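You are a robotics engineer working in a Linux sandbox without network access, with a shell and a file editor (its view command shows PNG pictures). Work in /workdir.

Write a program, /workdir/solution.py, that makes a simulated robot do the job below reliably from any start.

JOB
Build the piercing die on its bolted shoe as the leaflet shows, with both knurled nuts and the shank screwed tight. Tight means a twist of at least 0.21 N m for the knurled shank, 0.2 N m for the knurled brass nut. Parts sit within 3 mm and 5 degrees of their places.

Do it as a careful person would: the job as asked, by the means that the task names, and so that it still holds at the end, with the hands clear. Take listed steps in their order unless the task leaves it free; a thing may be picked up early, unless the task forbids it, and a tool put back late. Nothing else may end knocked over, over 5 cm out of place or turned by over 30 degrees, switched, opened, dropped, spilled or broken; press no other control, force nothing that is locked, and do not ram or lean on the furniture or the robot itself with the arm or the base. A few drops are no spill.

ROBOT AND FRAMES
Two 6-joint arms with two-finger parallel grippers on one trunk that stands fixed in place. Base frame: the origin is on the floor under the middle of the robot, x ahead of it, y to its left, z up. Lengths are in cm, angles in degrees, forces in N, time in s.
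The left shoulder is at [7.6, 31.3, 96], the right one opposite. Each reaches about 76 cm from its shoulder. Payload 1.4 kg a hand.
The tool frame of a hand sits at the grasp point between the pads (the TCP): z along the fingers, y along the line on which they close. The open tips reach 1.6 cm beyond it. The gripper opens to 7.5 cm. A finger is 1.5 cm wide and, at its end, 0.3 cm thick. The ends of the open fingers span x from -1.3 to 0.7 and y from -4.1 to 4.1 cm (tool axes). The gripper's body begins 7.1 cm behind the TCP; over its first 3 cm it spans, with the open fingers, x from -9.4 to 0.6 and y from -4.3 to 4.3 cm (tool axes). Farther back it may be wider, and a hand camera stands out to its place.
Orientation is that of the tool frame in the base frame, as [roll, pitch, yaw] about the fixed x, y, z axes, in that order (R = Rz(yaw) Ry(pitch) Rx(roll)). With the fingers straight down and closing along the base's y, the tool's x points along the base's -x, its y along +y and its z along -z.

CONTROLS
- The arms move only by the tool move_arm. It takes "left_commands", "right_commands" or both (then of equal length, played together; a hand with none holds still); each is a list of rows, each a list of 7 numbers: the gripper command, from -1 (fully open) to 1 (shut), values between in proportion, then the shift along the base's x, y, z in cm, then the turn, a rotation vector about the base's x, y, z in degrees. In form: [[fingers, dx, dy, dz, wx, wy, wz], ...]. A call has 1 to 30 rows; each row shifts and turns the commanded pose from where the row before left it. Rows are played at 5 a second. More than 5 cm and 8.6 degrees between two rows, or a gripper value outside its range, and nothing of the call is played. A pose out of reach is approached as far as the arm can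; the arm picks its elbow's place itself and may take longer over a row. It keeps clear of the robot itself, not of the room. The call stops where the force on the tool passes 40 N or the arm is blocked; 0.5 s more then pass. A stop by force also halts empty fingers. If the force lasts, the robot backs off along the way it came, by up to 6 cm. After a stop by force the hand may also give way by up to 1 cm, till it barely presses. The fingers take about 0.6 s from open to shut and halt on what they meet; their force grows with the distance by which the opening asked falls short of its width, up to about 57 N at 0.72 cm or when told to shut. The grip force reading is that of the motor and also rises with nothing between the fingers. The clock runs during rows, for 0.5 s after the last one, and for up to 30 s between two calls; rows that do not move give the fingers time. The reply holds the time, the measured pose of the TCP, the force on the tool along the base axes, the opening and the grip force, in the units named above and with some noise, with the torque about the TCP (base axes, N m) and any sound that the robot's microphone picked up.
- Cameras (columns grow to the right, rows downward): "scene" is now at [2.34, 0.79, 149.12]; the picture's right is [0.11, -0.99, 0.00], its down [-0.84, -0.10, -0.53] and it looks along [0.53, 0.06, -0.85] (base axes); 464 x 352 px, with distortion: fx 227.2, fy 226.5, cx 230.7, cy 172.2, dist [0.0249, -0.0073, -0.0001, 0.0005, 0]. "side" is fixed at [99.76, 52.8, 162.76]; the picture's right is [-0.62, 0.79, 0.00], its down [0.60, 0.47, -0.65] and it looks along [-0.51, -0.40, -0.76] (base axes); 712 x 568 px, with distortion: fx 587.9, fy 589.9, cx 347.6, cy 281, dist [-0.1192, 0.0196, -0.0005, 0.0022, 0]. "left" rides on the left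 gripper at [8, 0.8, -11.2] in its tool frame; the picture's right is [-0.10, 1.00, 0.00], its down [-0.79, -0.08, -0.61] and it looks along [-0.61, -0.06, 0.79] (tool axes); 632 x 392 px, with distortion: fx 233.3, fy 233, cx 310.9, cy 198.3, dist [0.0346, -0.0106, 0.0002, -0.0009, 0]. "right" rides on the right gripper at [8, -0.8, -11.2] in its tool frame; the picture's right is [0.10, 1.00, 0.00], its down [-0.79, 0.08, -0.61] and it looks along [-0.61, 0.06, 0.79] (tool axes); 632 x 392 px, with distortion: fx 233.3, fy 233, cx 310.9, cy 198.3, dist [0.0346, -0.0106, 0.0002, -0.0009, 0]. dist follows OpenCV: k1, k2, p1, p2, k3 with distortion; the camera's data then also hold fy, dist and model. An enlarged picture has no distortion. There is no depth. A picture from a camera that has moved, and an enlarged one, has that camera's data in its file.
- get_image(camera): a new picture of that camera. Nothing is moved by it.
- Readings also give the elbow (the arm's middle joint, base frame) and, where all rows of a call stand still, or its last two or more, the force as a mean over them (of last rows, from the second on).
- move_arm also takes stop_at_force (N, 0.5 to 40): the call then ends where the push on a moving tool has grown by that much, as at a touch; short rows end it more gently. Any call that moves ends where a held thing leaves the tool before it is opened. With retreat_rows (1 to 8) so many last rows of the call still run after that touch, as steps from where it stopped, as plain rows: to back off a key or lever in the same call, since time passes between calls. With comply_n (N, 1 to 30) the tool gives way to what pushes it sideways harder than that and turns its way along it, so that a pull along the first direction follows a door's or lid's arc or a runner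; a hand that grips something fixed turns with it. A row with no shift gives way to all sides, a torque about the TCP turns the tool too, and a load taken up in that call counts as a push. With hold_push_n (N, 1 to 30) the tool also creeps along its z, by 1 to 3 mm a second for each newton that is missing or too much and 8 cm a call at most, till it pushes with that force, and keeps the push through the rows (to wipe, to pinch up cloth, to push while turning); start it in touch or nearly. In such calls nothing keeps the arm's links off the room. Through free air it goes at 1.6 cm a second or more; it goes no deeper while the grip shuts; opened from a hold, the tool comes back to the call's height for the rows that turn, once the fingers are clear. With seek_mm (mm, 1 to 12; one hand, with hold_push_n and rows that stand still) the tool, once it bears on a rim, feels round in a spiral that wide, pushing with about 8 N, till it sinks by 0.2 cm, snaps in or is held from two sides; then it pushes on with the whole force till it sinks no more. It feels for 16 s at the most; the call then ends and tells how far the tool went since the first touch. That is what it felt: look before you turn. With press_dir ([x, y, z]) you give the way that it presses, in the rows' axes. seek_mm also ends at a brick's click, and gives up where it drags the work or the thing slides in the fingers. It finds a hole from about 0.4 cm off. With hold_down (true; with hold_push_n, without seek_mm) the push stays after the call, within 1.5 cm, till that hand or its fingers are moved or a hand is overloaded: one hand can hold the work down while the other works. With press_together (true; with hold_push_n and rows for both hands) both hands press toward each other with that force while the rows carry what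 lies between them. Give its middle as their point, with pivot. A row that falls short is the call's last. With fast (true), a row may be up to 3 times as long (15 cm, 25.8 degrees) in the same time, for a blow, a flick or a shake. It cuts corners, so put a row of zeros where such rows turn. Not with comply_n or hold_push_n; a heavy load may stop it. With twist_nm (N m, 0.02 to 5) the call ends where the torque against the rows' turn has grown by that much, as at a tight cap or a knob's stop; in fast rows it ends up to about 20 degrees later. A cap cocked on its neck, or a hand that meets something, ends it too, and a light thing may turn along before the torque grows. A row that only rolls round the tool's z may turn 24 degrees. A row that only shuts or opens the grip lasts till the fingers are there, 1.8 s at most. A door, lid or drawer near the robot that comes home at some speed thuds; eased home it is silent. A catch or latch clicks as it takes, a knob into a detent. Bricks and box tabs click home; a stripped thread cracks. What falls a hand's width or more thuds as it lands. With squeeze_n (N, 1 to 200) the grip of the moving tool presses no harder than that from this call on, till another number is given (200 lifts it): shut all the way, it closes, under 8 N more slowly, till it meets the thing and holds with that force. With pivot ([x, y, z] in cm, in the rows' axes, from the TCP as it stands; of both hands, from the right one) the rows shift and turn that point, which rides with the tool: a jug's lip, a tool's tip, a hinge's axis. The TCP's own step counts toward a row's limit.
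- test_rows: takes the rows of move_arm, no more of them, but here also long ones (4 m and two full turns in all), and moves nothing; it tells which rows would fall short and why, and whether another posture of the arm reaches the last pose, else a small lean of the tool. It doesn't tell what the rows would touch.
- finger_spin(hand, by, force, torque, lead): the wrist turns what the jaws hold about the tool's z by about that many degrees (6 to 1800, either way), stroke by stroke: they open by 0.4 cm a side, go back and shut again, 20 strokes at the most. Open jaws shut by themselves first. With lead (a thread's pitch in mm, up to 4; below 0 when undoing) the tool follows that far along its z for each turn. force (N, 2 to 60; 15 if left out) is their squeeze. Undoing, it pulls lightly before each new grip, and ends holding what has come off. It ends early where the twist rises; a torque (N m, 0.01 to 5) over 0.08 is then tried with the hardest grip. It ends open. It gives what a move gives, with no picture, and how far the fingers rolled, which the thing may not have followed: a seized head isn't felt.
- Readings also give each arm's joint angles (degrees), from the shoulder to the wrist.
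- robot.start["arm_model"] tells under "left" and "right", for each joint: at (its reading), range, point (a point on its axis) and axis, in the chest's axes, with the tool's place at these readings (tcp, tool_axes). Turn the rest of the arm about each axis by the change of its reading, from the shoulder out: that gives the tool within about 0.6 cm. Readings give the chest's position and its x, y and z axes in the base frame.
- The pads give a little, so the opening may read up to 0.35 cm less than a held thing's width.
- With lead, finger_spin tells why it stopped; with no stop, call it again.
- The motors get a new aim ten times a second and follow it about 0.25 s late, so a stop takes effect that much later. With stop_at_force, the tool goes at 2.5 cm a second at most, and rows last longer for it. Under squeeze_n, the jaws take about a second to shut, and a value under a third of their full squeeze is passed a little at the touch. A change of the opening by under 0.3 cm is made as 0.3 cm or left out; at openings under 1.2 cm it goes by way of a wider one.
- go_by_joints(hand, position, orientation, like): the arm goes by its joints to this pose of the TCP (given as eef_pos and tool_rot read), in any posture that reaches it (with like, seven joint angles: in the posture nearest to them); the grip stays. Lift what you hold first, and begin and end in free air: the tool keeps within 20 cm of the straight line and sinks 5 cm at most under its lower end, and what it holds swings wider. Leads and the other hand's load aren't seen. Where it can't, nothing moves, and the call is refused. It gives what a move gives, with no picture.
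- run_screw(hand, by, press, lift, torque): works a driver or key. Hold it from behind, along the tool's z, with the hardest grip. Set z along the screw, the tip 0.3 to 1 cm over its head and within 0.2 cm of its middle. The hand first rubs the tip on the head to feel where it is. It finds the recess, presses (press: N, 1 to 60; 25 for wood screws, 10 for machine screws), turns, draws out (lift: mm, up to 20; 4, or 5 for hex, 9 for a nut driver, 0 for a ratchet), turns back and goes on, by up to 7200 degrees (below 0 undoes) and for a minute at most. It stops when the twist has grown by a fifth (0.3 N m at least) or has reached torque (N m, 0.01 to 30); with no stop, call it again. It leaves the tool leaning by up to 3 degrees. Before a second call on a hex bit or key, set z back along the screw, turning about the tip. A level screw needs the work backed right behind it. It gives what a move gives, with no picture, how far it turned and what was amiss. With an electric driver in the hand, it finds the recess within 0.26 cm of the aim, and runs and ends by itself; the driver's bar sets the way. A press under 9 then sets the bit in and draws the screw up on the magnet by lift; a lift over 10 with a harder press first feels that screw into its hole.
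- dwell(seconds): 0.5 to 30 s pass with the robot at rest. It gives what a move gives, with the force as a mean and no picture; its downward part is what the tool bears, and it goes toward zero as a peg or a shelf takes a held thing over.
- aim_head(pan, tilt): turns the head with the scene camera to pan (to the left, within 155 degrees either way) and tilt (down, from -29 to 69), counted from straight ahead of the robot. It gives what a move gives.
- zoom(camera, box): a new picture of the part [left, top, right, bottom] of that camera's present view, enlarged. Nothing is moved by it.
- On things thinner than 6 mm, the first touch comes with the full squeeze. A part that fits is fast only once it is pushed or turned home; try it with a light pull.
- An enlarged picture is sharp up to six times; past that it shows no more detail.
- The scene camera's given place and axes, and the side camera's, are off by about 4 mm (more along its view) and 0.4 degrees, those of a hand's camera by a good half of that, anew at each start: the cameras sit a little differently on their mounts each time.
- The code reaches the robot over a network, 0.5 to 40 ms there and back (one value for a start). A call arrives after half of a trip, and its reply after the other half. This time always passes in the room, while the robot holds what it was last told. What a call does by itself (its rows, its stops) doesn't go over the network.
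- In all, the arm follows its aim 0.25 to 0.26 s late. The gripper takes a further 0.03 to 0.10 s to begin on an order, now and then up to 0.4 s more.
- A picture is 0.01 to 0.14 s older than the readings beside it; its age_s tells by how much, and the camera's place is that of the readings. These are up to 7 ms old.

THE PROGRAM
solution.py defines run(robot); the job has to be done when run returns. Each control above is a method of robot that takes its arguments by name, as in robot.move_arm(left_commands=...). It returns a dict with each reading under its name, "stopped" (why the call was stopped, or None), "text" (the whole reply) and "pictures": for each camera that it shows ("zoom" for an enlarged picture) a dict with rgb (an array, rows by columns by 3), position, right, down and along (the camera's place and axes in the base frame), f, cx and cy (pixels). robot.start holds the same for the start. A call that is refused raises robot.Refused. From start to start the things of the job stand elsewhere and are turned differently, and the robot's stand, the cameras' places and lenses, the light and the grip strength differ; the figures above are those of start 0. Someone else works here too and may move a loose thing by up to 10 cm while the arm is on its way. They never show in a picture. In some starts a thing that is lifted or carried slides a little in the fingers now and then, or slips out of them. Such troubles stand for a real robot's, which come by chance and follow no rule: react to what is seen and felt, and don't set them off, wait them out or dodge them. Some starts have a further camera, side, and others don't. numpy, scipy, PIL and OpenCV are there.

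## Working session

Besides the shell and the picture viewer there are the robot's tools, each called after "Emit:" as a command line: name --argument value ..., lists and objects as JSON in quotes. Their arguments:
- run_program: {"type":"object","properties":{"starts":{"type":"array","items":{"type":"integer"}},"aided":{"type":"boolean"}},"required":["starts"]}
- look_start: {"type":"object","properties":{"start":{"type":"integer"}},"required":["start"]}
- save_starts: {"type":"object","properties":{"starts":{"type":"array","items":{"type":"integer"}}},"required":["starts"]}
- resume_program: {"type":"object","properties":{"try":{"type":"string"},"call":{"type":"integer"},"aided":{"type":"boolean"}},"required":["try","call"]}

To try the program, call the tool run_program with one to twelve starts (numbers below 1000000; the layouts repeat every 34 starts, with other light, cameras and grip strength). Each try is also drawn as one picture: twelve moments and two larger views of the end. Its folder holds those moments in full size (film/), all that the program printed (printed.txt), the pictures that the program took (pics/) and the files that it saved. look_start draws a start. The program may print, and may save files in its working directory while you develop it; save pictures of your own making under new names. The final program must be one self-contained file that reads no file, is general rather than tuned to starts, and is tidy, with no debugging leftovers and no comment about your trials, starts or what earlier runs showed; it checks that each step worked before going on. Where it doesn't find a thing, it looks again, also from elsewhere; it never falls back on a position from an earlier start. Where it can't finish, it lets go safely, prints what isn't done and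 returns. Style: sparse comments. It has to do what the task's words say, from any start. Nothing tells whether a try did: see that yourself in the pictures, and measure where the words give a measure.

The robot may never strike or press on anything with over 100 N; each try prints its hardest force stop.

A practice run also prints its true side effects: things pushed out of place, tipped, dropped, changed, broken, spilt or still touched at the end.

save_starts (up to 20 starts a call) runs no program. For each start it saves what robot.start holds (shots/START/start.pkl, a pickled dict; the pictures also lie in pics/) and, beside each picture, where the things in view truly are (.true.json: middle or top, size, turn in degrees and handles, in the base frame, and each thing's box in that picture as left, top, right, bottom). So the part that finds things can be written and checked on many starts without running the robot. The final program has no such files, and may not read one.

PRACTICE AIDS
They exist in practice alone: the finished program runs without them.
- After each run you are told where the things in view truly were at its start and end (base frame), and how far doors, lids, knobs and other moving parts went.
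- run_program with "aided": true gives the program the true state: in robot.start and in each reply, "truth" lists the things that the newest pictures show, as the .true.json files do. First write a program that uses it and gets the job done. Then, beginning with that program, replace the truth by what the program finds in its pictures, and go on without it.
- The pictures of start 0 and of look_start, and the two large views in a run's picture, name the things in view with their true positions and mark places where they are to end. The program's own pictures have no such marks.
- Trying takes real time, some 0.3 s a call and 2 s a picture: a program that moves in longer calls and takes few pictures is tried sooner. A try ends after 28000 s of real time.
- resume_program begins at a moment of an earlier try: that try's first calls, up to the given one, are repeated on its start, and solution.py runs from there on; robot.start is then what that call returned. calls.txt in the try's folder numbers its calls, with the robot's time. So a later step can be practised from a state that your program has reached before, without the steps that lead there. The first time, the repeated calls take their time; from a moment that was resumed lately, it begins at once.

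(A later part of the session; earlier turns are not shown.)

```bash
cd /workdir; cat src/g_job.py
```

```text
# ---------------------------------------------------------------- the job

def strictness(along, about, R=np.eye(3)):
    """Weights for a miss of pose, from what may be left along (cm) and about (degrees) the axes R."""
    return np.kron(np.eye(2), R.T) / np.r_[along, about][:, None]


def level_axes(pose):
    """Level axes whose y is the line on which the fingers close."""
    return turn(Z * (heading(pose[:3, 1]) - 90))


class Bench:
    """What is known to be on the table, and the ways of finding out."""

    def __init__(self, robot):
        self.robot = robot
        self.arms = [Arm(robot, 'left'), Arm(robot, 'right')]
        self.shoe = self.corners = None
        # A pending part is on its seat, but not yet known to be home. Leads are faint finds, and ghosts are those that came to nothing.
        self.fixtures, self.loose, self.built, self.pending, self.leads, self.ghosts = [], [], {}, None, [], []
        self.favour, self.mishap, self.cleared, self.finished = np.zeros(3), None, [], False

    @property
    def assembly(self):
        return [self.shoe, *self.built.values()]

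    def things(self, without=None):
        return [b for b in [*self.assembly, self.pending, *self.fixtures, *self.loose] if b and b is not without]

    def room(self, without=None):
        return Room(self.things(without), self.favour)

    def near(self, body, distance=14):
        return [b for b in self.things(body) if norm(b.middle - body.middle) < b.shape.radius + distance]

    def screened(self, pose, body):
        P, eye = body.points(100), apply(pose, EYE)
        return np.any([other.hides(P, eye, 0) for other in self.near(body)] + [np.zeros(len(P))], 0).mean() > .75

    def missing(self):
        wanted = [seat.shape for seat in SEATS if seat not in self.built]
        for body in filter(None, [*self.loose, self.pending]):
            wanted.remove(body.shape)
        return wanted

    def seat_pose(self, seat, like=None):
        pose = self.shoe.pose @ frame((seat.x, 0, seat.z))
        return pose if like is None else min(equivalents(seat.shape, pose), key=lambda T: abs(T - like).sum())

    def guided(self, seat, z, like):
        """The pose of a part that its guide holds at a level over the shoe's foot, turned like the given pose."""
        afloat = seat.shape in AFLOAT and HOLDER_SEAT in self.built
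        guides = [b for b in self.assembly if b.shape is (HOLDER if afloat else seat.guide)]
        if not seat.shape.round and len(guides) == 2:
            a, b = (apply(g.pose, (0, 0, z + TABLE - g.position[2])) for g in guides)
            place, yaw = (a + b) / 2, heading(a - b)
        else:
            place = apply(self.shoe.pose, (seat.x, 0, z))
            guide = min(guides, key=lambda g: norm(g.position - place))
            if guide is not self.shoe:
                own = next(s for s, body in self.built.items() if body is guide)
                place = apply(guide.pose @ inv(self.seat_pose(own, guide.pose)), place)
            yaw = heading(guide.pose[:3, 0])
        turned = heading(like[:3, 0])
        return flat(*place[:2], TABLE + z, turned if seat.shape.round else turned + wrap(yaw - turned, 180))

    # ------------------------------------------------------------ getting about

    def travel(self, arm, goal, opening=None):
        for other in self.arms:
            if other is not arm and not self.park(other):
                raise Trouble('the other arm is in the way')
        room, widest = self.room(), max(arm.opening, opening or 0)
        for _ in range(2):
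            corners = route(room, arm, goal, widest)
            if opening is not None:
                if room.clearance(arm.pose[None], widest)[0] < 5:
                    arm.follow(arm.sweep(corners[:2]))
                    corners = [arm.q, *corners[2:]]
                arm.set_opening(opening)
            if arm.follow(arm.sweep(corners)) or abs(arm.q - goal).max() < 3:
                return
            if arm.reply['stopped']:
                break
        raise Trouble('the arm was stopped on its way')

    def hover(self, arm, pose, height, opening=None):
        self.travel(arm, lifted(arm, arm.joints_for(pose), pose[2, 3] + height), opening)

    def park(self, arm):
        for _ in range(3):
            if not arm.parked:
                arm.follow(arm.sweep(route(self.room(), arm, arm.home, arm.opening)))
        return arm.parked

    # ------------------------------------------------------------ looking over the table

    def prepare(self):
        for arm in self.arms:
            self.park(arm)
            arm.find_fingers()
            note('mount', arm.mount[:3, 3])  # dev
        for pan, tilt in ((0, 57), (10, 52), (-10, 61)):
            overview = take_overview(self.robot, pan, tilt)
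            self.corners, known = overview.corners, overview.leaflet()
            known += find_parts(overview, known, [SHOE, RACK] + [seat.shape for seat in SEATS])
            trace('survey', overview, known)  # dev
            self.fixtures = [b for b in known if b.shape in (LEAFLET, LEAFLET_FOOT, RACK)]
            self.loose = [b for b in known if b.shape.grip]
            self.shoe = next((Body(SHOE, b.pose) for b in known if b.shape is SHOE), None)
            if self.shoe and not self.missing():
                break
        if not self.shoe:
            raise Trouble('the shoe was not found')
        self.find_missing(overview)
        # Views of the shoe tell how each arm's readings err.
        for arm in self.arms:
            for joints in viewpoints(self.room(), arm, self.shoe.middle, (24, 28, 32)):
                with suppress(Trouble):
                    self.travel(arm, joints, WIDEST)
                    self.look_at_assembly(arm, 4)

    def survey(self):
        """Looks over the table again, for what has moved or fallen."""
        for arm in self.arms:
            self.park(arm)
        overview = take_overview(self.robot)
        self.loose = [body for body in self.loose if overview.confirms(body, self.near(body))]
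        note('survey for', [s.name for s in self.missing()])  # dev
        self.find_missing(overview)
        trace('survey', overview, self.things())  # dev

    def find_missing(self, overview):
        self.loose += find_parts(overview, self.things(), self.missing(), True, self.ghosts, .45)
        note('  leads:')  # dev
        self.leads = find_parts(overview, self.things(), 2 * self.missing(), True, self.ghosts, .2)

    def follow_up(self, shape, finds):
        """Takes on finds of a shape while it is missing, unless a closer look refutes them."""
        for body in finds:
            if body.shape is shape and shape in self.missing() and has_room(body, self.things(), self.corners):
                self.loose.append(body)
                with suppress(Trouble):
                    self.look_from_afar(body)

    def stands(self, point, distances, slant):
        """The nearer arm with each of the joints from which it may look at a point, the clearest view first."""
        arm, room = min(self.arms, key=lambda arm: norm(point - base_of(arm.side))), self.room()
        found = viewpoints(room, arm, point, distances, slant)
        return [(arm, joints) for joints in sorted(found, key=lambda q: room.hidden(arm.pose_at(q), point) + abs(q[5]) / 999)]

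    def look_around(self, shape, first):
        """Seeks a part with the hands' cameras: at a place, at the leads, and then outward over the table."""
        grid = [np.array([x, y, TABLE]) for x in (32, 47, 62) for y in self.shoe.position[1] + np.arange(-48, 49, 24)]
        for k, place in enumerate([first * (1, 1, 0) + TABLE * Z] + sorted(grid, key=lambda p: norm(p - first))):
            for arm, joints in self.stands(place, (34, 40), 14)[:1]:
                self.travel(arm, joints, WIDEST)
                view = arm.picture(place + np.outer([0, shape.high[2]], Z), 10)
                hand = arm.hand(view)
                if lock_on(view, [Body(b.shape, b.pose) for b in self.things() if b.shape not in (LEAFLET, LEAFLET_FOOT)], [hand], hand) < .4:
                    hand.move_to(arm.pose)
                overview = Overview([view])
                overview.keep_to(self.corners)
                finds = find_parts(overview, self.things(), [s for s in self.missing() if s is shape], True, self.ghosts)
                trace('around', view, self.things() + finds)  # dev
                self.follow_up(shape, finds)
            self.follow_up(shape, [] if k else self.leads)
            if shape not in self.missing():
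                return

    def distrust(self, body, gone):
        """Notes that a part was sought in vain. If it is plainly gone, or after a second time, it has to be found anew."""
        self.ghosts.append(Body(body.shape, body.pose))
        if gone or haunting(self.ghosts, body) > 1:
            self.loose.remove(body)

    # ------------------------------------------------------------ looking closely

    def fit_loose(self, arm, view, body, pose, stray, sway=0.0, lean=None):
        """Fits a loose part from a pose, and the hand with it. Returns how well, the part's pose and the hand."""
        trial, lying = Body(body.shape, pose), is_lying(pose)
        perched, racked = trial.points(300)[:, 2].min() > TABLE + .25, body.shape in (PILLAR, PUNCH) and not lying
        lean = lean or (3 if perched and lying or is_askew(trial) else 1.5 if racked else .7 if perched else .2)
        spin = 0 if body.shape.round and not lying else 1 + 10 * stray
        trial.loosen(leeway((stray, stray, .04 + .12 * stray * lean * (lean > 2)), (lean, lean, spin)))
        view.pose = arm.pose @ arm.mount
        hand = arm.hand(view)
        hand.give = hand.give + leeway(sway, sway)
        others = [hand, *self.near(body)]
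        score = lock_on(view, [trial], others, hand)
        refine([view], [trial], others, (2, 1.5), hand)
        note('  look %s %.2f' % (body.name, score), 'body', offset(trial), 'hand', offset(hand))  # dev
        trace('look', view, [trial], *others)  # dev
        return score, trial.pose, hand

    def look_at(self, arm, body, stray):
        """Finds a loose part in a new picture. Returns how it has to be moved, or None if it lies otherwise than was planned."""
        start = body.pose
        for sway in (0, 1):
            view = arm.picture(body.points(200), .8 + 3 * max(stray, sway))
            fits = [self.fit_loose(arm, view, body, start, stray, sway)]
            if fits[0][0] > .6:
                break
        else:
            view.pose = arm.pose @ arm.mount
            levels = {TABLE, round(body.points(300)[:, 2].min(), 1)}
            rests = [shifted(rest, (*(body.middle - apply(rest, body.shape.middle))[:2], z))
                     for rests in rests_of(body.shape, True) for rest in rests for z in levels]
            others = [self.fit_loose(arm, view, body, pose, .2) for pose in likeliest(view, body.shape, rests, 6)]
            others.append(self.fit_loose(arm, view, body, start, 1, lean=6))
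            fits += [fit for fit in others if has_room(Body(body.shape, fit[1]), self.near(body), self.corners)]
        score, pose, hand = max(fits, key=lambda fit: fit[0] + .08 * (fit is fits[0]))
        if score < .45:
            self.distrust(body, True)
            raise Trouble(f'the {body.name} is not where it was')
        arm.learn(hand)
        body.pose = pose
        change = difference(start, pose, body.shape.middle)
        return pose @ inv(start) if norm(change[:3]) < 1.5 and norm(change[3:]) < 15 else None

    def look_from_afar(self, body):
        for arm, joints in self.stands(body.middle, (22, 28, 34), 20):
            if not self.screened(arm.pose_at(joints), body):
                self.travel(arm, joints, WIDEST)
                return self.look_at(arm, body, .6)
        return np.eye(4)

    def look_in_hand(self, arm, view, others):
        held = arm.held
        pivot, R = apply(inv(held.pose), arm.pose[:3, 3] + arm.pose[:3, 2]), level_axes(arm.pose)
        fits, start = [], held.pose
        for slip in (1, 3, 7):
            held.pose = start
            spin = 0 if held.shape.round and not is_lying(start) else slip * (1.5 if held.shape is HOLDER else .7)
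            held.loosen(leeway((.12 * slip, .06, .12 * slip), (.7, 1.2 * slip, spin), R), pivot)
            fits.append((lock_on(view, [held], others) - .01 * slip, held.pose))
            if fits[-1][0] > .7:
                break
        score, held.pose = max(fits, key=lambda fit: fit[0])
        held.expected = held.expected if len(fits) == 1 else held.pose
        if score < .42:
            trace('lost', view, [held], *others)  # dev
            held.pose = start
            raise Trouble(f'the {held.name} was not seen in the hand')

    def loosen_assembly(self, poses):
        for body, pose in zip(self.assembly, poses):
            body.pose = pose
        for seat, body in self.built.items():
            shape, afloat = body.shape, body.shape in AFLOAT and HOLDER_SEAT in self.built
            stray, lean, spin = {PILLAR: (.05, .2 if afloat else 1.2, 0), SPRING: (.1, 1.2, 0), HOLDER: (.18, .2, 1.5)}.get(
                shape, (.05, .2, 0 if shape.round else .4))
            body.loosen(leeway((stray, stray, .02), (lean, lean, spin)), 1.2 * Z)
            body.expected = self.guided(seat, seat.z, body.pose) if shape.round and shape is not SPRING else self.seat_pose(seat, body.pose)
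            body.pose = body.expected if afloat else body.pose
            body.riders = [b for b in self.assembly if shape is HOLDER and b.shape in AFLOAT]

    def locate_hand(self, arm, views, others):
        """Fits the hand against the assembly; if need be with more leeway, and from scattered starts."""
        hand, before, tried = arm.hand(*views), [body.pose for body in self.assembly], []
        narrow, scatter = hand.give, np.random.default_rng(0).normal(size=(14, 6)) * np.repeat([1, 2], 3)
        for widening, start in [(0, np.zeros(6)), (1, np.zeros(6)), *((9, start) for start in scatter)]:
            self.loosen_assembly(before)
            hand.give = narrow + widening * leeway(.4, .8)
            hand.move_to(nudged(arm.pose, start, arm.pose[:3, 3]))
            score = lock_on(views[-1], self.assembly, [hand, *others], hand) - .008 * widening
            if score > .6:
                return hand
            note('  poor lock %.2f' % score, offset(hand))  # dev
            if not widening: trace('poor', views[-1], self.assembly, hand, *others)  # dev
            tried.append((score, hand.give, hand.pose, [body.pose for body in self.assembly]))
        score, hand.give, pose, poses = max(tried, key=lambda fit: fit[0])
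        self.loosen_assembly(poses if score > .42 else before)
        hand.move_to(pose if score > .42 else arm.pose)
        if score <= .42:
            raise Trouble('the assembly was not recognised')
        return hand

    def look_at_seat(self, arm, seat):
        """Fits the held part and the hand against the assembly."""
        held = arm.held
        P = held.points(300)
        mouth = apply(self.shoe.pose, (seat.x, 0, seat.entry))
        views = [arm.picture(np.vstack([P, mouth]), .6)] if held.shape.round else []
        around = self.shoe.points(400)
        views.append(arm.picture(np.vstack([P, around[norm((around - mouth)[:, :2]) < (7 if held.shape.round else 12)]]), .8))
        self.look_in_hand(arm, views[0], [arm.hand(), *self.assembly])
        hand = self.locate_hand(arm, views, [held])
        refine(views, [held, *self.assembly], [hand], (4, 3, 2, 1.5), hand)
        note('  seat look %.2f %.2f' % (agreement(views[0], [held], [hand, *self.assembly]), agreement(views[-1], self.assembly, [hand, held])), 'held', offset(held), 'hand', offset(hand))  # dev
        for view in views: trace('seat', view, [held, *self.assembly], hand)  # dev
        arm.in_hand = inv(hand.pose) @ held.pose
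        arm.learn(hand)

    def look_at_assembly(self, arm, margin=.8):
        view = arm.picture(np.vstack([body.points(200) for body in self.assembly if body.shape in (SHOE, HOLDER)]), margin)
        others = [self.pending] if self.pending else []
        hand = self.locate_hand(arm, [view], others)
        refine([view], self.assembly, [hand, *others], (3, 2, 1.5), hand)
        trace('assembly', view, self.assembly, hand, *others)  # dev
        note('  assembly look', arm.name, '%.2f' % agreement(view, self.assembly, [hand, *others]), 'hand', offset(hand))  # dev
        arm.learn(hand)

    def inspect(self):
        """Looks at the whole assembly, from the robot's side and as steeply as an arm can."""
        middle, room = self.shoe.middle + 5 * Z, self.room()

        def drawback(stand):
            arm, pose = stand[0], stand[0].pose_at(stand[1])
            return angle(middle - apply(pose, EYE), -Z) + 30 * abs(pose[:3, 0] @ self.shoe.pose[:3, 0]) + 12 * arm.parked

        stands = [(arm, joints) for arm in self.arms for far in (23, 26, 29) for joints in viewpoints(room, arm, middle, [far])]
        if not stands:
            raise Trouble('the assembly cannot be looked at')
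        arm, joints = min(stands, key=drawback)
        self.travel(arm, joints, 0)
        self.look_at_assembly(arm)

    def measure(self, arm, seat, heights, enough):
        """How far above its seat the pending part is, sought about some heights; None if it is not seen there."""
        body, start, fits = self.pending, self.pending.pose, []
        home, around = self.guided(seat, seat.z, start), self.shoe.points(400)
        P = apply(home, body.shape.skin[:200])
        view = arm.picture(np.vstack([P, P + max(heights) * Z, around[norm((around - body.position)[:, :2]) < 5]]), .8)
        body.pose = shifted(home, heights[0] * Z)
        hand = self.locate_hand(arm, [view], [body])
        home = self.guided(seat, seat.z, start)
        for height in heights:
            body.pose = shifted(home, height * Z)
            body.loosen(leeway((.06, .06, .4), (1, 1, 0 if body.shape.round else .5)))
            score = lock_on(view, [body], [hand, *self.assembly])
            miss = difference(home, body.pose, body.shape.middle)
            fits.append((score * (miss[2] > -.3 and norm(miss[:2]) < .3), body.pose, body.expected))
            if fits[-1][0] > .8:
                break
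        score, body.pose, body.expected = max(fits, key=lambda fit: fit[0])
        refine([view], [body, *self.assembly], [hand], (3, 2, 1.5), hand)
        note('  check %s %.2f' % (body.name, score), difference(home, body.pose), 'hand', offset(hand))  # dev
        trace('check', view, [body, *self.assembly], hand)  # dev
        arm.learn(hand)
        if score < enough:
            body.pose = start
            return None
        rim = P if not body.shape.round else apply(home, np.zeros((1, 3)))
        return (apply(body.pose @ inv(home), rim) - rim)[:, 2].max()

    def check(self, seat):
        """How far above its seat the pending part is. Looks from other sides if need be."""
        place = self.seat_pose(seat)[:3, 3]
        heights = [0, *np.arange(min(self.pending.position[2] - place[2], seat.entry - seat.z), .3, -1.5), seat.entry - seat.z - .3]
        here = [(arm, None) for arm in self.arms if norm(arm.pose[:2, 3] - place[:2]) < 8]
        for arm, joints in here + self.stands(self.pending.middle, (20, 24, 28), 30):
            if joints is not None:
                self.travel(arm, joints, WIDEST)
            with suppress(Trouble):
                height = self.measure(arm, seat, heights, .55)
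                if height is not None:
                    return height
        self.pending = None
        raise Trouble(f'the {seat.shape.name} is not at its seat')
```

```bash
cd /workdir; cat src/h_job.py
```

```text
PATIENCE = 3000


class Job(Bench):
    """The handling of the parts."""

    # ------------------------------------------------------------ taking and setting down

    def widest_opening(self, body, pose):
        """The opening that leaves the fingers the most room, both to a part and to the things around it."""
        room, width = self.room(body), body.shape.grip.width
        return max(np.minimum(width + np.array([3, 2, 1.2, .8]), WIDEST),
                   key=lambda w: min((w - width) / 2, np.r_[-1, MARGINS][room.clearance(pose[None], w)[0]]) + .01 * w * (w < width + 1.3))

    def take(self, body, carry):
        """Grips and lifts a part, unless it turns out to lie otherwise than was planned."""
        arm, shape, goal = carry.arm, body.shape, carry.start @ carry.grasp
        opening = max(self.widest_opening(body, goal), shape.grip.width + 1.2)
        cloud, sink = hand_cloud(WIDEST)
        close = min(body.points()[:, 2].max() - apply(goal, TIP * Z)[2] + .9, 2.4)
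        above = max(-(self.room().gap(apply(goal, cloud)) - sink).min() + 2.5, close + 1.5)
        if self.screened(shifted(goal, above * Z), body):
            note('  screened')  # dev
            change = self.look_from_afar(body)
            if change is None:
                return False
            goal = change @ goal
        self.hover(arm, goal, above, WIDEST)
        arm.set_opening(opening)
        for height in [above] + [4.5] * int(above > 7.5) + [close] * 3:
            if height < above:
                arm.glide(shifted(goal, height * Z), 2.5)
            if self.screened(arm.pose, body):
                continue
            way = goal - arm.pose
            change = self.look_at(arm, body, .6 if height == above else .1)
            if change is None:
                return False
            goal = change @ goal
            if height == close and norm((goal - arm.pose - way)[:3, 3]) < .35:
                break
        R, spare, spin = level_axes(goal), (opening - shape.grip.width) / 2, 3 if shape.round else 1.5
        arm.trim(shifted(goal, close * Z), strictness((.3, .25 * spare, .6), (1.5, 2, spin), R), TIP * Z, 2)
        arm.glide(goal, .8, touching=True)
        arm.trim(goal, strictness((.2, .15, .12), (1.5, 2, spin), R), TIP * Z, 3)
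        note('  before grip', difference(goal, arm.pose, TIP * Z))  # dev
        if norm(difference(goal, arm.pose, TIP * Z)[:3]) > .7:
            self.withdraw(arm, body)
            self.distrust(body, False)
            raise Trouble(f'the fingers did not get around the {body.name}')
        arm.work_fingers(0)
        note('  gripped', arm.opening, arm.reply[arm.name + '_grasp_force'], difference(goal, arm.pose, TIP * Z))  # dev
        if not -.45 < arm.opening - shape.grip.width < .25:
            self.withdraw(arm, body, opening)
            self.distrust(body, False)
            raise Trouble(f'the fingers missed the {body.name}')
        found = inv(arm.pose) @ goal @ inv(carry.grasp)
        pads = apply(inv(found), Z) * (shape in (BLOCK, STRIPPER), 0, 1)
        across = found[:3, 1] if shape in (BLOCK, STRIPPER) else np.cross(found[:3, 2], np.cross(Y, found[:3, 2]))
        squared = nudged(found, np.r_[0, 0, 0, turn_of(swing(across * np.sign(across[1]), Y))], apply(found, pads))
        arm.held, arm.in_hand = body, shifted(squared, -Y * apply(squared, pads)[1])
        self.loose.remove(body)
        arm.bear(shape.weight)
        if not arm.glide(shifted(arm.pose, 3.2 * Z), 1.2, touching=shape in (PILLAR, PUNCH)):
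            raise Trouble(f'the {body.name} could not be lifted')
        return True

    def let_go(self, arm):
        body = arm.held
        arm.bear(0.0)
        arm.held = None
        self.withdraw(arm, body, self.widest_opening(body, arm.pose))

    def withdraw(self, arm, body, opening=None):
        level = arm.pose[2, 3] + max(body.points()[:, 2].max() - apply(arm.pose, TIP * Z)[2] + 1.2, 2)
        for _ in range(2):
            if arm.pose[2, 3] < level - .7:
                arm.follow(arm.sweep([arm.q, lifted(arm, arm.q, arm.pose[2, 3] + 1.2), lifted(arm, arm.q, level)]), opening=opening)

    def set_down(self, arm, end):
        body = arm.held
        self.hover(arm, end @ inv(arm.in_hand), 3)
        with suppress(Trouble):
            self.look_in_hand(arm, arm.picture(body.points(200), 1.2), [arm.hand()])
        arm.in_hand = inv(arm.pose) @ body.pose
        goal = end @ inv(arm.in_hand)
        arm.glide(shifted(goal, .6 * Z))
        for depth in (.3, .8):
            arm.glide(shifted(goal, -depth * Z), .4, touching=True)
            note('  set down', difference(goal, arm.pose))  # dev
            if arm.pose[2, 3] - goal[2, 3] > .2 - depth:
                break
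        place = body.middle
        self.let_go(arm)
        body.pose = end if is_lying(end) or not body.shape.round else flat(*end[:2, 3], TABLE)
        body.pose = shifted(body.pose, (place - apply(end, body.shape.middle)) * (1, 1, 0))
        self.loose.append(body)

    def put_away(self, arm):
        """Sets a held part down on an open place."""
        relays = relay_stations(self.room(), self.corners, [arm], arm.held, inv(arm.in_hand)[None], arm.held.shape.round)
        cost, _, _, end = min((relay.choice() for relay in relays), key=lambda choice: choice[0], default=[np.inf] * 4)
        if np.isinf(cost):
            raise Trouble(f'there is no place to set the {arm.held.name} down')
        self.set_down(arm, end)

    def shove(self, body):
        """Pushes a part that cannot be taken to a better place."""
        if self.look_from_afar(body) is None:
            return
        plan = plan_shove(self.room(body), self.room(), self.corners, self.arms, body)
        if not plan:
            self.distrust(body, True)
            raise Trouble(f'the {body.name} is out of reach')
        arm, first, last = plan
        note('SHOVE', body.name, arm.name, first[:3, 3], last[:3, 3], first[:3, 2])  # dev
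        self.hover(arm, first, 3, 0)
        for depth in (.6, 1.2):
            arm.glide(shifted(first, -depth * Z), .7, touching=True)
            if arm.pose[2, 3] - first[2, 3] > .25 - depth:
                break
        level = Z * np.clip(arm.pose[2, 3] - .2 - first[2, 3], -1, .2)
        arm.glide(shifted(last, level), .5, touching=True)
        arm.glide(shifted(arm.pose, unit(first[:3, 3] - last[:3, 3]) * .5 + 2.5 * Z))
        self.loose.remove(body)
        self.survey()
        if body.shape in self.missing():
            self.look_around(body.shape, body.middle)

    # ------------------------------------------------------------ putting parts in

    def mouth(self, seat, like):
        return self.guided(seat, seat.entry, like)

    def aim(self, arm, mouth, height, exact):
        """The pose from which a dip brings the held part into a mouth, and the weights for a miss of it."""
        shape, q = arm.held.shape, arm.joints_for(mouth @ inv(arm.in_hand))
        step, way = arm.shoulder_way(q, arm.in_hand[:3, 3])
        weights = strictness((exact, exact, .35), (1.2, 1.2, 8) if shape.round else (1.2, 1.2, np.degrees(exact / shape.radius) * 1.2))
        return arm.pose_at(q + height * step), weights @ (np.eye(6) - np.outer(way * (1, 1, 0, 1, 1, 1), np.eye(6)[2]))

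    def enter(self, arm, seat, like):
        """Dips the held part at the mouth of its seat till it sinks in, aiming anew and then also nearer and farther."""
        exact, travel = .03 if seat.shape in (PIN, PUNCH) else .06, seat.entry - seat.z - seat.drop
        self.travel(arm, arm.joints_for(shifted(self.mouth(seat, like), (2.5 if seat.shape is HOLDER else 1.8) * Z) @ inv(arm.in_hand)))
        self.look_at_seat(arm, seat)
        arm.glide(self.aim(arm, self.mouth(seat, like), .9, exact)[0], 1)
        for attempt, beyond in enumerate((0, 0, .07, -.07, 0, .15, -.15, 0)):
            for _ in range(3 if attempt or exact < .05 or seat.shape is SHANK else 1):
                self.look_at_seat(arm, seat)
                mouth, foot = shifted(self.mouth(seat, like), beyond * level_axes(arm.pose)[:, 0]), arm.in_hand[:3, 3]
                goal, weights = self.aim(arm, mouth, .75, exact)
                note('  hover', difference(goal, arm.pose, foot), '%.1f' % norm(weights @ difference(arm.pose, goal, foot)))  # dev
                if norm(weights @ difference(arm.pose, goal, foot)) < 1.3:
                    break
                arm.trim(goal, weights, foot, 5)
                note('  steered', difference(goal, arm.pose, foot), '%.1f' % norm(weights @ difference(arm.pose, goal, foot)))  # dev
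            for depth in (.7, 1.3) if travel > .6 else (.8,):
                arm.dip(arm.held.position[2] - mouth[2, 3] + depth, foot)
                note('  dipped', difference(mouth, arm.held.pose))  # dev
                if travel > .6 and arm.held.position[2] - mouth[2, 3] < -.5:
                    return
            self.look_at_seat(arm, seat)
            miss = difference(self.mouth(seat, like), arm.held.pose)
            note('  probed', miss)  # dev
            if miss[2] < -min(.45, travel - .18) and norm(miss[:2]) < .25:
                return
            arm.dip(miss[2] - .75, foot)
        raise Trouble(f'the {seat.shape.name} did not go in')

    def insert(self, arm, seat, like):
        """Brings the held part down to its seat, rocking it where it sticks, and lets it go."""
        body = arm.held
        self.enter(arm, seat, like)
        mouth = self.mouth(seat, like)
        home = shifted(mouth, (seat.z + seat.drop - seat.entry) * Z)
        for press, *rock in ((.1, 0, 0), (.8, 0, 0), (.5, 1.5, 0), (.5, 0, 1.5), (.5, -1.5, 0), (.5, 0, -1.5)):
            if body.position[2] - home[2, 3] > .3:
                pose = nudged(shifted(home, -press * Z), np.r_[0, 0, 0, rock, 0], mouth[:3, 3])
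                arm.follow(arm.line(pose @ inv(arm.in_hand), .8, arm.in_hand[:3, 3]), touching=True)
                note('  lowered', difference(home, body.pose), arm.reply['stopped'] or '')  # dev
                if body.position[2] > max(mouth[2, 3] - .6, home[2, 3] + .6):
                    raise Trouble(f'the {body.name} stuck at the mouth of its seat')
        self.pending = body
        self.let_go(arm)

    def press(self, seat):
        """Presses the pending part down with the finger tips, where it stands highest."""
        body, grip = self.pending, seat.shape.grip
        high_end = 0 if body.shape.round else np.clip(body.pose[2, 0] * 200, -1, 1) * min(.7 * body.shape.high[0], 5)
        home = shifted(self.guided(seat, seat.z, body.pose), body.pose[:3, 0] * high_end)
        grasps = np.array([upright_grasp(grip.face, tilt) for tilt in range(-10, 31, 5)])
        poses = frame(home[:3, 3]) @ hinge(2, heading(home[:3, 0]) + np.arange(0, 360, 15 if body.shape.round else 90))
        rise = body.position[2] - home[2, 3] + 1.5
        cost, k, g, pose = Station(self.room(body), self.arms, grasps, shifted(poses, .15 * Z), grip.straddle, rise).choice()
        note('  PRESS', cost)  # dev
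        if np.isfinite(cost):
            arm, goal = self.arms[k], shifted(pose, -.15 * Z) @ grasps[g]
            self.hover(arm, goal, max(rise, seat.entry - seat.z - grip.face + 1.5), grip.straddle)
            self.measure(arm, seat, [rise - 1.5], .5)
            arm.trim(shifted(goal, (arm.pose[2, 3] - goal[2, 3]) * Z), strictness((.12, .12, .5), (2, 2, 5)), TIP * Z)
            arm.glide(shifted(goal, -1.2 * Z), .6, touching=True)
            note('  pressed', difference(goal, arm.pose, TIP * Z))  # dev
            self.withdraw(arm, body)
            arm.work_fingers(max(grip.width + 1, 4))

    def screw(self, seat, height):
        """Turns the pending part down by its knurl with a light grip, and then with the hardest till the fingers slip."""
        body, knurl, place = self.pending, 2 * seat.shape.high[0], self.seat_pose(seat)[:3, 3]
        opening, room = knurl + 1.6, self.room(body)
        (_, run), arm = max(((stroke_poses(room, arm, place, opening), arm) for arm in self.arms), key=lambda o: o[0][0] - 6 * o[1].parked)
        if len(run) < 12:
            raise Trouble(f'the {body.name} cannot be turned')
        note('  SCREW', arm.name, len(run), 'tilt %.0f' % angle(run[0][:3, 2], -Z), 'elbow %.0f' % arm.joints_for(run)[:, 2].min())  # dev

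        def poses():
            lifts = max(height + .1 - KNURL_TIP, 0) - .002 * np.arange(len(run))
            return np.array([shifted(T, (body.position - place) * (1, 1, 0) + lift * Z) for T, lift in zip(run, lifts)])

        turns, heights, torques, firm, around = len(run) * STROKE_STEP / 360, [], [], False, False
        while len(heights) * turns < 16:
            if not around:
                self.hover(arm, poses()[0], body.shape.high[2] + .8, opening)
                self.measure(arm, seat, [height], .45)
                arm.glide(poses()[0])
            arm.trim(poses()[0], strictness((.3, .25, .2), (3, 3, 10), level_axes(run[0])), TIP * Z, 2)
            seen = self.measure(arm, seat, [height], .45)
            height = height if seen is None else seen
            heights.append(height)
            earlier = heights[:-int(2.5 / turns + 1)]
            stalled = bool(earlier) and height > earlier[-1] - .1
            if stalled and len(torques) > 16:
                self.withdraw(arm, body)
                if np.median(torques[-12:]) > .24:
                    return
                raise Trouble(f'the {body.name} does not run down its thread')
            firm, path = firm or stalled or height < .14, arm.joints_for(poses())
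            step = 10 if firm else len(path)
            for k in range(0, len(path) - 4, step):
                torque = arm.twist(path[k:k + step + 1], None if k else 0 if firm else knurl - .25, not firm)
                note('  stroke', len(heights), k, 'firm' * int(firm), 'torque %.2f' % (-9 if torque is None else torque), arm.opening, arm.reply[arm.name + '_grasp_force'], arm.lag)  # dev
                around = torque is not None and arm.opening > knurl - .4
                if not around:
                    self.withdraw(arm, body, arm.opening + .6)
                    break
                torques += [torque] * int(firm)
                if sum(torque > .38 for torque in torques) > 1 or sum(torque > .32 for torque in torques) > 2:
                    return self.withdraw(arm, body, opening)
            if around:
                arm.follow([*path[norm(path - arm.q).argmin():2:-6], path[0]], opening=opening, fast=not arm.adrift)
        self.withdraw(arm, body)
        raise Trouble(f'the {body.name} did not get tight')

    def overhang(self, face):
        """How far a face of the holder stands out from where it belongs."""
        holder = self.built[HOLDER_SEAT]
        return (apply(inv(self.seat_pose(HOLDER_SEAT, holder.pose)) @ holder.pose, face.mark) - face.mark) @ face.out

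    def nudge(self, face):
        holder = self.built[HOLDER_SEAT]
        out, marks = holder.pose[:3, :3] @ face.out, np.vstack([holder.points(40), self.shoe.points(40)])
        plan = plan_nudge(self.room(), self.arms, apply(holder.pose, face.points), out, holder.position[2] + 1.4, marks)
        if not plan:
            return
        arm, start = plan
        note('  NUDGE', arm.name, out, start[:3, 3], 'tilt %.0f' % angle(start[:3, 2], -Z), 'elbow %.0f' % arm.joints_for(start)[2], 'x', start[:3, 0])  # dev
        self.hover(arm, start, 3, 0)
        self.look_at_assembly(arm)
        push = .5
        arm.glide(start, 1)
        while self.overhang(face) > .05 and push < 3 and not arm.halted:
            push += max(self.overhang(face), .2)
            arm.glide(shifted(start, -push * out), .5, touching=True)
            self.look_at_assembly(arm)
            note('  nudged %.2f' % push, np.array([self.overhang(f) for f in FACES[::2]]), difference(start, arm.pose, TIP * Z))  # dev
        arm.glide(start, 1)
        arm.glide(shifted(start, 3 * Z))

    def centre_holder(self, tolerance, tries):
        """Pushes the holder back over the shoe, from where the pillars' play has let it go. Tells how far off it remains."""
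        for attempt in range(tries + 1):
            self.inspect()
            face = max(FACES, key=self.overhang)
            note('  HOLDER off', np.array([self.overhang(f) for f in FACES[::2]]))  # dev
            if attempt == tries or self.overhang(face) < tolerance:
                return self.overhang(face)
            self.nudge(face)

    # ------------------------------------------------------------ the steps

    def choose(self, seat):
        """The part to take next on the way to filling a seat, and its carry, or None if it cannot be taken."""
        options = []
        for body in [b for b in self.loose if b.shape is seat.shape]:
            for other in self.loose:
                if other.middle[2] > body.middle[2] and other is not body and body.distance(other.points() - .3 * Z).min() < -.1:
                    return other, plan_carry(self.room(other), self.corners, self.arms, other)
            room = self.room(body)
            options.append((body, plan_carry(room, self.corners, self.arms, body, partial(seat_station, room, self.arms, seat, self.seat_pose(seat)))))
        if not options:
            raise Trouble(f'the {seat.shape.name} has been lost from sight')
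        # A part that has fallen onto the assembly goes first.
        return min(options, key=lambda o: (self.shoe.distance(o[0].middle * (1, 1, 0) + Z * (TABLE + .5)) > 0, o[1].cost if o[1] else np.inf))

    def shut_in(self, body):
        """Whether a part will be hard to take once the assembly has grown up to its turn."""
        if self.shoe.distance(body.middle) > 12 or body.shape in UNSTEADY and not is_lying(body.pose):
            return False
        order = [seat.shape for seat in SEATS]
        before = SEATS[:order.index(body.shape) + order.count(body.shape) - 1]
        staying = self.fixtures + [b for b in self.loose if b is not body and b.shape not in order[:len(before)]]
        grown = [self.shoe] + [Body(seat.shape, self.seat_pose(seat)) for seat in before]
        grasps = grasps_of(body.shape, body.axis[2] < .6)
        now, later = (start_station(Room(staying + die), self.arms, body, grasps).cost.min() for die in (self.assembly, grown))
        note('  shut in?', body.name, body.middle, '%.1f > %.1f' % (now, later))  # dev
        return later > min(now, 15) + DETOUR

    def clear_way(self):
        while body := next((b for b in self.loose if self.cleared.count(b.shape) < 4 and self.shut_in(b)), None):
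            self.cleared.append(body.shape)
            carry = plan_carry(self.room(body), self.corners, self.arms, body)
            note('CLEAR', body.name, carry and ('%s cost %.1f' % (carry.arm.name, carry.cost), carry.end[:3, 3], carry.end[:3, 2]))  # dev
            if not carry:
                self.shove(body)
            elif self.take(body, carry):
                self.set_down(carry.arm, carry.end)

    def bring(self, seat):
        for _ in range(10):
            body, carry = self.choose(seat)
            if not carry or haunting(self.ghosts, body) == 2:
                self.shove(body)
                continue
            note(body.name.upper(), seat.x, carry.arm.name, 'cost %.1f' % carry.cost, 'tilt %.0f' % heading((-carry.grasp[2, 2], carry.grasp[0, 2])), 'elbow %.0f/%.0f' % tuple(carry.arm.joints_for(T @ carry.grasp)[2] for T in (carry.start, carry.end)), body.position, body.axis, 'final' if carry.final else carry.end[:3, 3])  # dev
            if self.take(body, carry):
                if carry.final:
                    return self.insert(carry.arm, seat, carry.end)
                self.set_down(carry.arm, carry.end)
        raise Trouble(f'the {seat.shape.name} could not be brought to its seat')

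    def fit(self, seat):
        if seat.shape in self.missing() and not self.pending:
            self.look_around(seat.shape, self.mishap)
        if not self.pending and seat.shape in self.missing():
            self.pending = Body(seat.shape, self.seat_pose(seat))
        if not self.pending:
            if seat.shape in BULKY:
                self.clear_way()
            if seat.shape is PUNCH and max(map(self.overhang, FACES)) > .17:
                self.centre_holder(.17, 2)
            self.bring(seat)
        height = self.check(seat)
        checkpoint(self)  # dev
        if seat.shape in THREADED and height < seat.drop + .3:
            self.screw(seat, height)
            height = self.check(seat)
        for limit in () if seat.shape in THREADED else (.2, .25):
            # A punch lands on the stripper if the holder is off centre.
            if height > limit and seat.shape is PUNCH:
                self.centre_holder(.08, 2)
                height = self.check(seat)
            if height > limit:
                self.press(seat)
                height = self.check(seat)
        if height > .33:
            if seat.shape not in THREADED or height > seat.drop:
                self.loose.append(self.pending)
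                self.pending = None
            raise Trouble(f'the {seat.shape.name} stands {10 * height:.0f} mm high')
        self.built[seat], self.pending, self.ghosts = self.pending, None, []

    def finish(self):
        if self.centre_holder(.13, 5) > .2:
            raise Trouble('the holder stands off centre')
        self.finished = True

    def free_hands(self):
        for arm in self.arms:
            if arm.held:
                self.put_away(arm)
            elif arm.opening > .25 and arm.reply[arm.name + '_grasp_force'] > 5:
                arm.work_fingers(arm.opening + 1.4)
            self.park(arm)

    def persist(self, step):
        """Does a step; after a mishap it frees the hands, looks anew and comes from another side."""
        self.mishap = self.shoe.position
        for attempt in range(10):
            if max(arm.reply['t'] for arm in self.arms) > PATIENCE:
                raise Trouble('the job has taken too long')
            self.favour = turn(Z * 140 * attempt) @ X * (attempt > 1)
            try:
                if attempt:
                    self.free_hands()
                    self.survey()
                return step()
            except Exception as trouble:
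                print(f'Trying again: {trouble}')
                note('TROUBLE', '' if isinstance(trouble, Trouble) else traceback.format_exc())  # dev
                self.mishap = next((arm.pose[:3, 3] for arm in self.arms if not arm.parked), self.mishap)
        raise Trouble('a step failed ten times')

    def build(self):
        for seat in SEATS:
            if seat not in self.built:  # dev
                self.persist(partial(self.fit, seat))  # dev
            checkpoint(self)  # dev
            continue  # dev
            self.persist(partial(self.fit, seat))
        self.persist(self.finish)


def run(robot):
    job = Job(robot)
    try:
        job.prepare()
        job.build()
    except Exception as trouble:
        print(f'Stopped: {trouble}')
    for _ in range(3):
        with suppress(Exception):
            job.free_hands()
    undone = [seat.shape.name for seat in SEATS if seat not in job.built] + ['centring of the holder'] * (not job.finished)
    print('Not done: ' + ', '.join(undone) if undone else 'The die is built, with both nuts and the shank tight.')
```

```bash
cd /workdir; cat src/c_fit.py
```

```text
# ---------------------------------------------------------------- fitting models to pictures

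class View:
    """An undistorted picture and the pose of its camera."""

    def __init__(self, pic):
        self.f, self.centre = pic['f'], np.array([pic['cx'], pic['cy']])
        rgb = np.ascontiguousarray(pic['rgb'])
        if pic.get('dist') is not None:
            lens = np.array([[self.f, 0, pic['cx']], [0, pic.get('fy', self.f), pic['cy']], [0, 0, 1]])
            square = np.array([[self.f, 0, pic['cx']], [0, self.f, pic['cy']], [0, 0, 1]])
            rgb = cv2.undistort(rgb, lens, np.array(pic['dist'], float), None, square)
        u, _, v = np.linalg.svd(np.c_[pic['right'], pic['down'], pic['along']])
        self.pose = frame(pic['position'], u @ v)
        self.rgb = rgb
        self.size = np.array(rgb.shape[1::-1])
        soft = cv2.GaussianBlur(rgb.astype(np.float32), (0, 0), .8)
        self.tones = cv2.transform(soft, np.array([[.33, .34, .33], [.75, -.75, 0], [.4, .4, -.8]]))
        rows = self.tones[::4]
        grain = np.median((norm(np.diff(rows, axis=1)) / (rows[:, 1:, 0] + 25))[rows[:, 1:, 0] > 0])
        self.faint = max(.012, 1.6 * grain)

    @property
    def eye(self):
        return self.pose[:3, 3]

    def project(self, P):
        C = apply(inv(self.pose), P)
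        return C[..., :2] / np.maximum(C[..., 2:], 1e-3) * self.f + self.centre

    def ray(self, uv):
        uv = (np.asarray(uv, float) - self.centre) / self.f
        return np.concatenate([uv, np.ones(uv.shape[:-1] + (1,))], -1) @ self.pose[:3, :3].T

    def on_level(self, uv, z):
        d = self.ray(uv)
        return self.eye + d * ((z - self.eye[2]) / np.minimum(d[..., 2:], -1e-3))

    def inside(self, uv, margin=3):
        return np.all((uv > margin) & (uv < self.size - 1 - margin), -1)

    def normals(self, P, D):
        along = unit(self.project(P + .01 * D) - self.project(P))
        return np.c_[-along[:, 1], along[:, 0]]

    @cached_property
    def edges(self):
        """Edge direction at doubled angle, saturated in contrast."""
        gx, gy = (cv2.Sobel(self.tones, -1, *d) for d in ((1, 0), (0, 1)))
        scale = (8 * (self.tones[..., 0] + 25)) ** 2
        xx, yy, xy = (np.einsum('ijk,ijk->ij', a, b) / scale for a, b in ((gx, gx), (gy, gy), (gx, gy)))
        around = cv2.GaussianBlur(xx + yy, (0, 0), 2.5)
        return np.dstack([xx - yy, 2 * xy]) / (.5 * (xx + yy) + around + np.float32(1.5 * self.faint) ** 2)[..., None]

    def nearest_edges(self, uv, n, reach):
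        step = .5 if reach <= 4 else 1.0
        offsets = np.arange(-reach - 2 * step, reach + 2.1 * step, step)
        line = uv[:, None] + offsets[:, None] * n[:, None]
        along = 1.3 * np.c_[-n[:, 1], n[:, 0]][:, None]
        tones = sum(sample(self.tones, line + k * along) for k in (-1, 0, 1)) / 3
        slope = norm(tones[:, 2:] - tones[:, :-2]) / (2 * step)
        a, b, c = slope[:, :-2], slope[:, 1:-1], slope[:, 2:]
        contrast = b / (tones[:, 2:-2, 0] + 25)
        place = offsets[2:-2] + step * .5 * (a - c) / np.minimum(a - 2 * b + c, -1e-6)
        clear = contrast ** 2 / (contrast ** 2 + (2 * self.faint) ** 2)
        merit = ((b >= a) & (b > c) & (contrast > self.faint)) * clear * np.exp(-(place / reach) ** 2 * 1.5)
        rows, best = np.arange(len(uv)), merit.argmax(1)
        found = merit[rows, best] > 0
        return np.where(found, place[rows, best], 0), found * clear[rows, best]


def sample(image, uv):
    shape = uv.shape[:-1]
    uv = uv.reshape(-1, 2).astype(np.float32)
    rows = np.zeros((len(uv) // 512 + 1, 512, 2), np.float32)
    rows.reshape(-1, 2)[:len(uv)] = uv
    got = cv2.remap(image, rows, None, cv2.INTER_LINEAR, borderMode=cv2.BORDER_REPLICATE)
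    return got.reshape(len(rows) * 512, -1)[:len(uv)].reshape(shape + image.shape[2:])


def support(field, uv, n):
    """How well the edges of a picture run along model points with normals n, point by point."""
    both = sample(field, uv)
    return both[..., 0] * (n[:, 0] ** 2 - n[:, 1] ** 2) + both[..., 1] * 2 * n[:, 0] * n[:, 1]


def outline(view, body, others=(), spacing=4.0):
    """Points (body frame) on those edges of a body that a view shows, and the edges' directions."""
    step = spacing * norm(body.middle - view.eye) / view.f
    P, D = body.edges(view.eye, step)
    W = apply(body.pose, P)
    keep = view.inside(view.project(W)) & ((W - view.eye) @ view.pose[:3, 2] > 2)
    P, D, W = P[keep], D[keep], W[keep]
    for other in others:
        if other is not body and len(P):
            keep = ~other.hides(W, view.eye, .1 if other.name == 'hand' else -.015)
            P, D, W = P[keep], D[keep], W[keep]
    return P, D


def drawn(view, body, P, D, pose=None):
    pose = body.pose if pose is None else pose
    W = apply(pose, P)
    return view.project(W), view.normals(W, D @ pose[:3, :3].T)


def match(view, body, others=()):
    """Mean edge support of a body as it is posed, and the number of points behind it."""
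    P, D = outline(view, body, others, 2.5)
    if len(P) < 8:
        return 0.0, len(P)
    uv, n = drawn(view, body, P, D)
    return float(np.max([support(view.edges, uv + k * n, n) for k in (-.7, 0, .7)], 0).mean()), len(P)


def slide(field, uv, n, reach, blur):
    """Edge support for every shift of a drawn outline within reach (pixels)."""
    low = np.floor(uv.min(0)).astype(int) - int(2 * blur)
    size = np.ceil(uv.max(0)).astype(int) - low + 1 + int(2 * blur)
    at = np.rint(uv - low).astype(int)
    stencil = np.zeros((size[1], size[0], 2), np.float32)
    np.add.at(stencil, (at[:, 1], at[:, 0]), np.c_[n[:, 0] ** 2 - n[:, 1] ** 2, 2 * n[:, 0] * n[:, 1]] / len(uv))
    move = np.float32([[1, 0, reach - low[0]], [0, 1, reach - low[1]]])
    window = cv2.warpAffine(field, move, tuple(int(s) for s in size + 2 * reach), flags=cv2.INTER_NEAREST)
    return cv2.matchTemplate(window, cv2.GaussianBlur(stencil, (0, 0), blur), cv2.TM_CCORR)


def peak(score):
    _, best, _, at = cv2.minMaxLoc(score)
    return best, np.array(at, float)


def likeliest(view, shape, poses, count, reach=2.5):
    """The few of many poses whose outlines fit a view best, each shifted level by up to so many cm to where it does."""
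    scale, found = .4, []
    field = cv2.resize(view.edges, None, fx=scale, fy=scale, interpolation=cv2.INTER_AREA)
    for pose in poses:
        body = Body(shape, pose)
        P, D = outline(view, body)
        if len(P) > 15:
            uv, n = drawn(view, body, P, D)
            pixels = int(reach * scale * view.f / norm(body.middle - view.eye))
            score, at = peak(slide(field, (uv + .5) * scale - .5, n, pixels, 1.5))
            found.append((score, shifted(pose, view.on_level(view.project(body.middle) + (at - pixels) / scale, body.middle[2]) - body.middle)))
    return [pose for _, pose in sorted(found, key=lambda hit: -hit[0])[:count]]


def offset(body):
    """Shift of the pivot and turn that have led a loosened body away from where it was expected."""
    return difference(body.expected, body.pose, body.pivot)


def sensitivity(view, W, n, body, movers):
    """How far points W of a body move in a picture, along n, for each shift and turn of the movers."""
    C = apply(inv(view.pose), W)
    pull = np.c_[n, -(n * C[:, :2]).sum(1) / C[:, 2]] * (view.f / C[:, 2:]) @ view.pose[:3, :3].T
    J = np.zeros((len(W), len(movers), 6))
    for k, mover in enumerate(movers):
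        sign = int(mover is body or body in mover.riders) - int(view in mover.riders)
        if sign:
            J[:, k] = sign * np.c_[pull, np.radians(np.cross(W - apply(mover.pose, mover.pivot), pull))]
    return J.reshape(len(W), -1)


def advance(movers, step):
    for mover, d in zip(movers, step.reshape(-1, 6)):
        mover.move_to(nudged(mover.pose, d, apply(mover.pose, mover.pivot)))


def refine(views, bodies, others=(), reaches=(6, 4, 3, 2, 1.5, 1.5), hand=None):
    """Moves the loosened bodies, and the hand that the views ride on, till the bodies' edges lie on those of the views."""
    movers = [b for b in [*bodies, hand] if b is not None and b.give is not None]
    prior = block_diag(*(np.linalg.inv(b.give) for b in movers))
    everything = [*bodies, *(o for o in others if o not in bodies)]
    for k, reach in enumerate(reaches):
        if k % 3 == 0:
            lines = [(v, b, *outline(v, b, everything)) for v in views for b in bodies]
        rows = [(np.zeros((1, len(prior))), [0.], [0.])]
        for view, body, P, D in lines:
            if len(P) >= 4:
                uv, n = drawn(view, body, P, D)
                miss, weight = view.nearest_edges(uv, n, reach)
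                rows.append((sensitivity(view, apply(body.pose, P), n, body, movers), miss, weight / max(1, len(P) / 120)))
        J, miss, weight = (np.concatenate(v) for v in zip(*rows))
        back = -prior @ np.concatenate([offset(b) for b in movers])
        step, noise = np.zeros(len(prior)), max(.5, reach / 3)
        for _ in range(4):
            w = weight / (1 + ((miss - J @ step) / noise) ** 2) / (3 * noise) ** 2
            info = prior + J.T @ (J * w[:, None])
            step = np.linalg.solve(info, back + J.T @ (w * miss))
        advance(movers, step)
    spread = np.linalg.inv(info)
    for k, mover in enumerate(movers):
        mover.spread = spread[6 * k:6 * k + 6, 6 * k:6 * k + 6]


def agreement(view, bodies, others):
    found = [match(view, b, [*bodies, *others]) for b in bodies]
    return sum(score * count for score, count in found) / max(sum(count for _, count in found), 40)


def lock_on(view, bodies, others=(), hand=None):
    """Searches a view over all the leeway of the bodies and the hand, fits there, and tells how well."""
    movers = [b for b in [*bodies, hand] if b is not None and b.give is not None]
    lines = [(b, *outline(view, b, [*bodies, *others])) for b in bodies]
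    lines = [(*drawn(view, b, P, D), np.stack([sensitivity(view, apply(b.pose, P), np.tile(e, (len(P), 1)), b, movers)
                                               for e in np.eye(2)], 1)) for b, P, D in lines if len(P)]
    if sum(len(line[0]) for line in lines) < 15:
        return 0.0
    uv, n, G = (np.concatenate(v) for v in zip(*lines))
    give, mean = block_diag(*(b.give for b in movers)), G.mean(0)
    drift = mean @ give @ mean.T + np.eye(2)
    gain = give @ mean.T @ np.linalg.inv(drift)
    draws = np.random.default_rng(0).multivariate_normal(np.zeros(len(give)), give - gain @ mean @ give, 60, check_valid='ignore')
    draws[0] = 0
    warp = np.sqrt(np.mean(((G @ draws.T) * n[..., None]).sum(1) ** 2))
    scale = float(np.clip(2 / warp, .25, .7))
    field = cv2.resize(view.edges, None, fx=scale, fy=scale, interpolation=cv2.INTER_AREA)
    reach = int(min(3.5 * np.sqrt(drift.diagonal().max()) + 4, 260) * scale)
    grid = np.stack(np.meshgrid(*[np.arange(-reach, reach + 1) / scale] * 2), -1)
    likely = np.exp(-((grid @ np.linalg.inv(drift)) * grid).sum(-1) / 40).astype(np.float32)
    peaks = []
    for draw in draws[:int(np.clip(8 * (warp * scale) ** 2, 4, 60))]:
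        score, at = peak(slide(field, (uv + G @ draw + .5) * scale - .5, n, reach, 1.2) * likely)
        peaks.append((score, draw + gain @ (at - reach) / scale))
    things = movers + [rider for mover in movers for rider in mover.riders]

    def state():
        return [(thing, thing.pose, getattr(thing, 'expected', None)) for thing in things]

    def restore(saved):
        for thing, pose, expected in saved:
            thing.pose, thing.expected = pose, expected

    start, tried = state(), []
    for _, step in sorted(peaks, key=lambda p: -p[0])[:5] + [(0, 0 * draws[0])]:
        restore(start)
        advance(movers, step)
        refine([view], bodies, others, (12, 9, 7, 5, 3, 2) if scale < .4 else (6, 4, 3, 2), hand)
        strain = sum(offset(b) @ np.linalg.solve(b.give, offset(b)) for b in movers if b is hand or len(movers) == 1)
        tried.append((agreement(view, bodies, others) - min(.004 * strain, .1), state()))
        if tried[-1][0] > .8:
            break
    score, best = max(tried, key=lambda t: t[0])
    restore(best)
    return score
```

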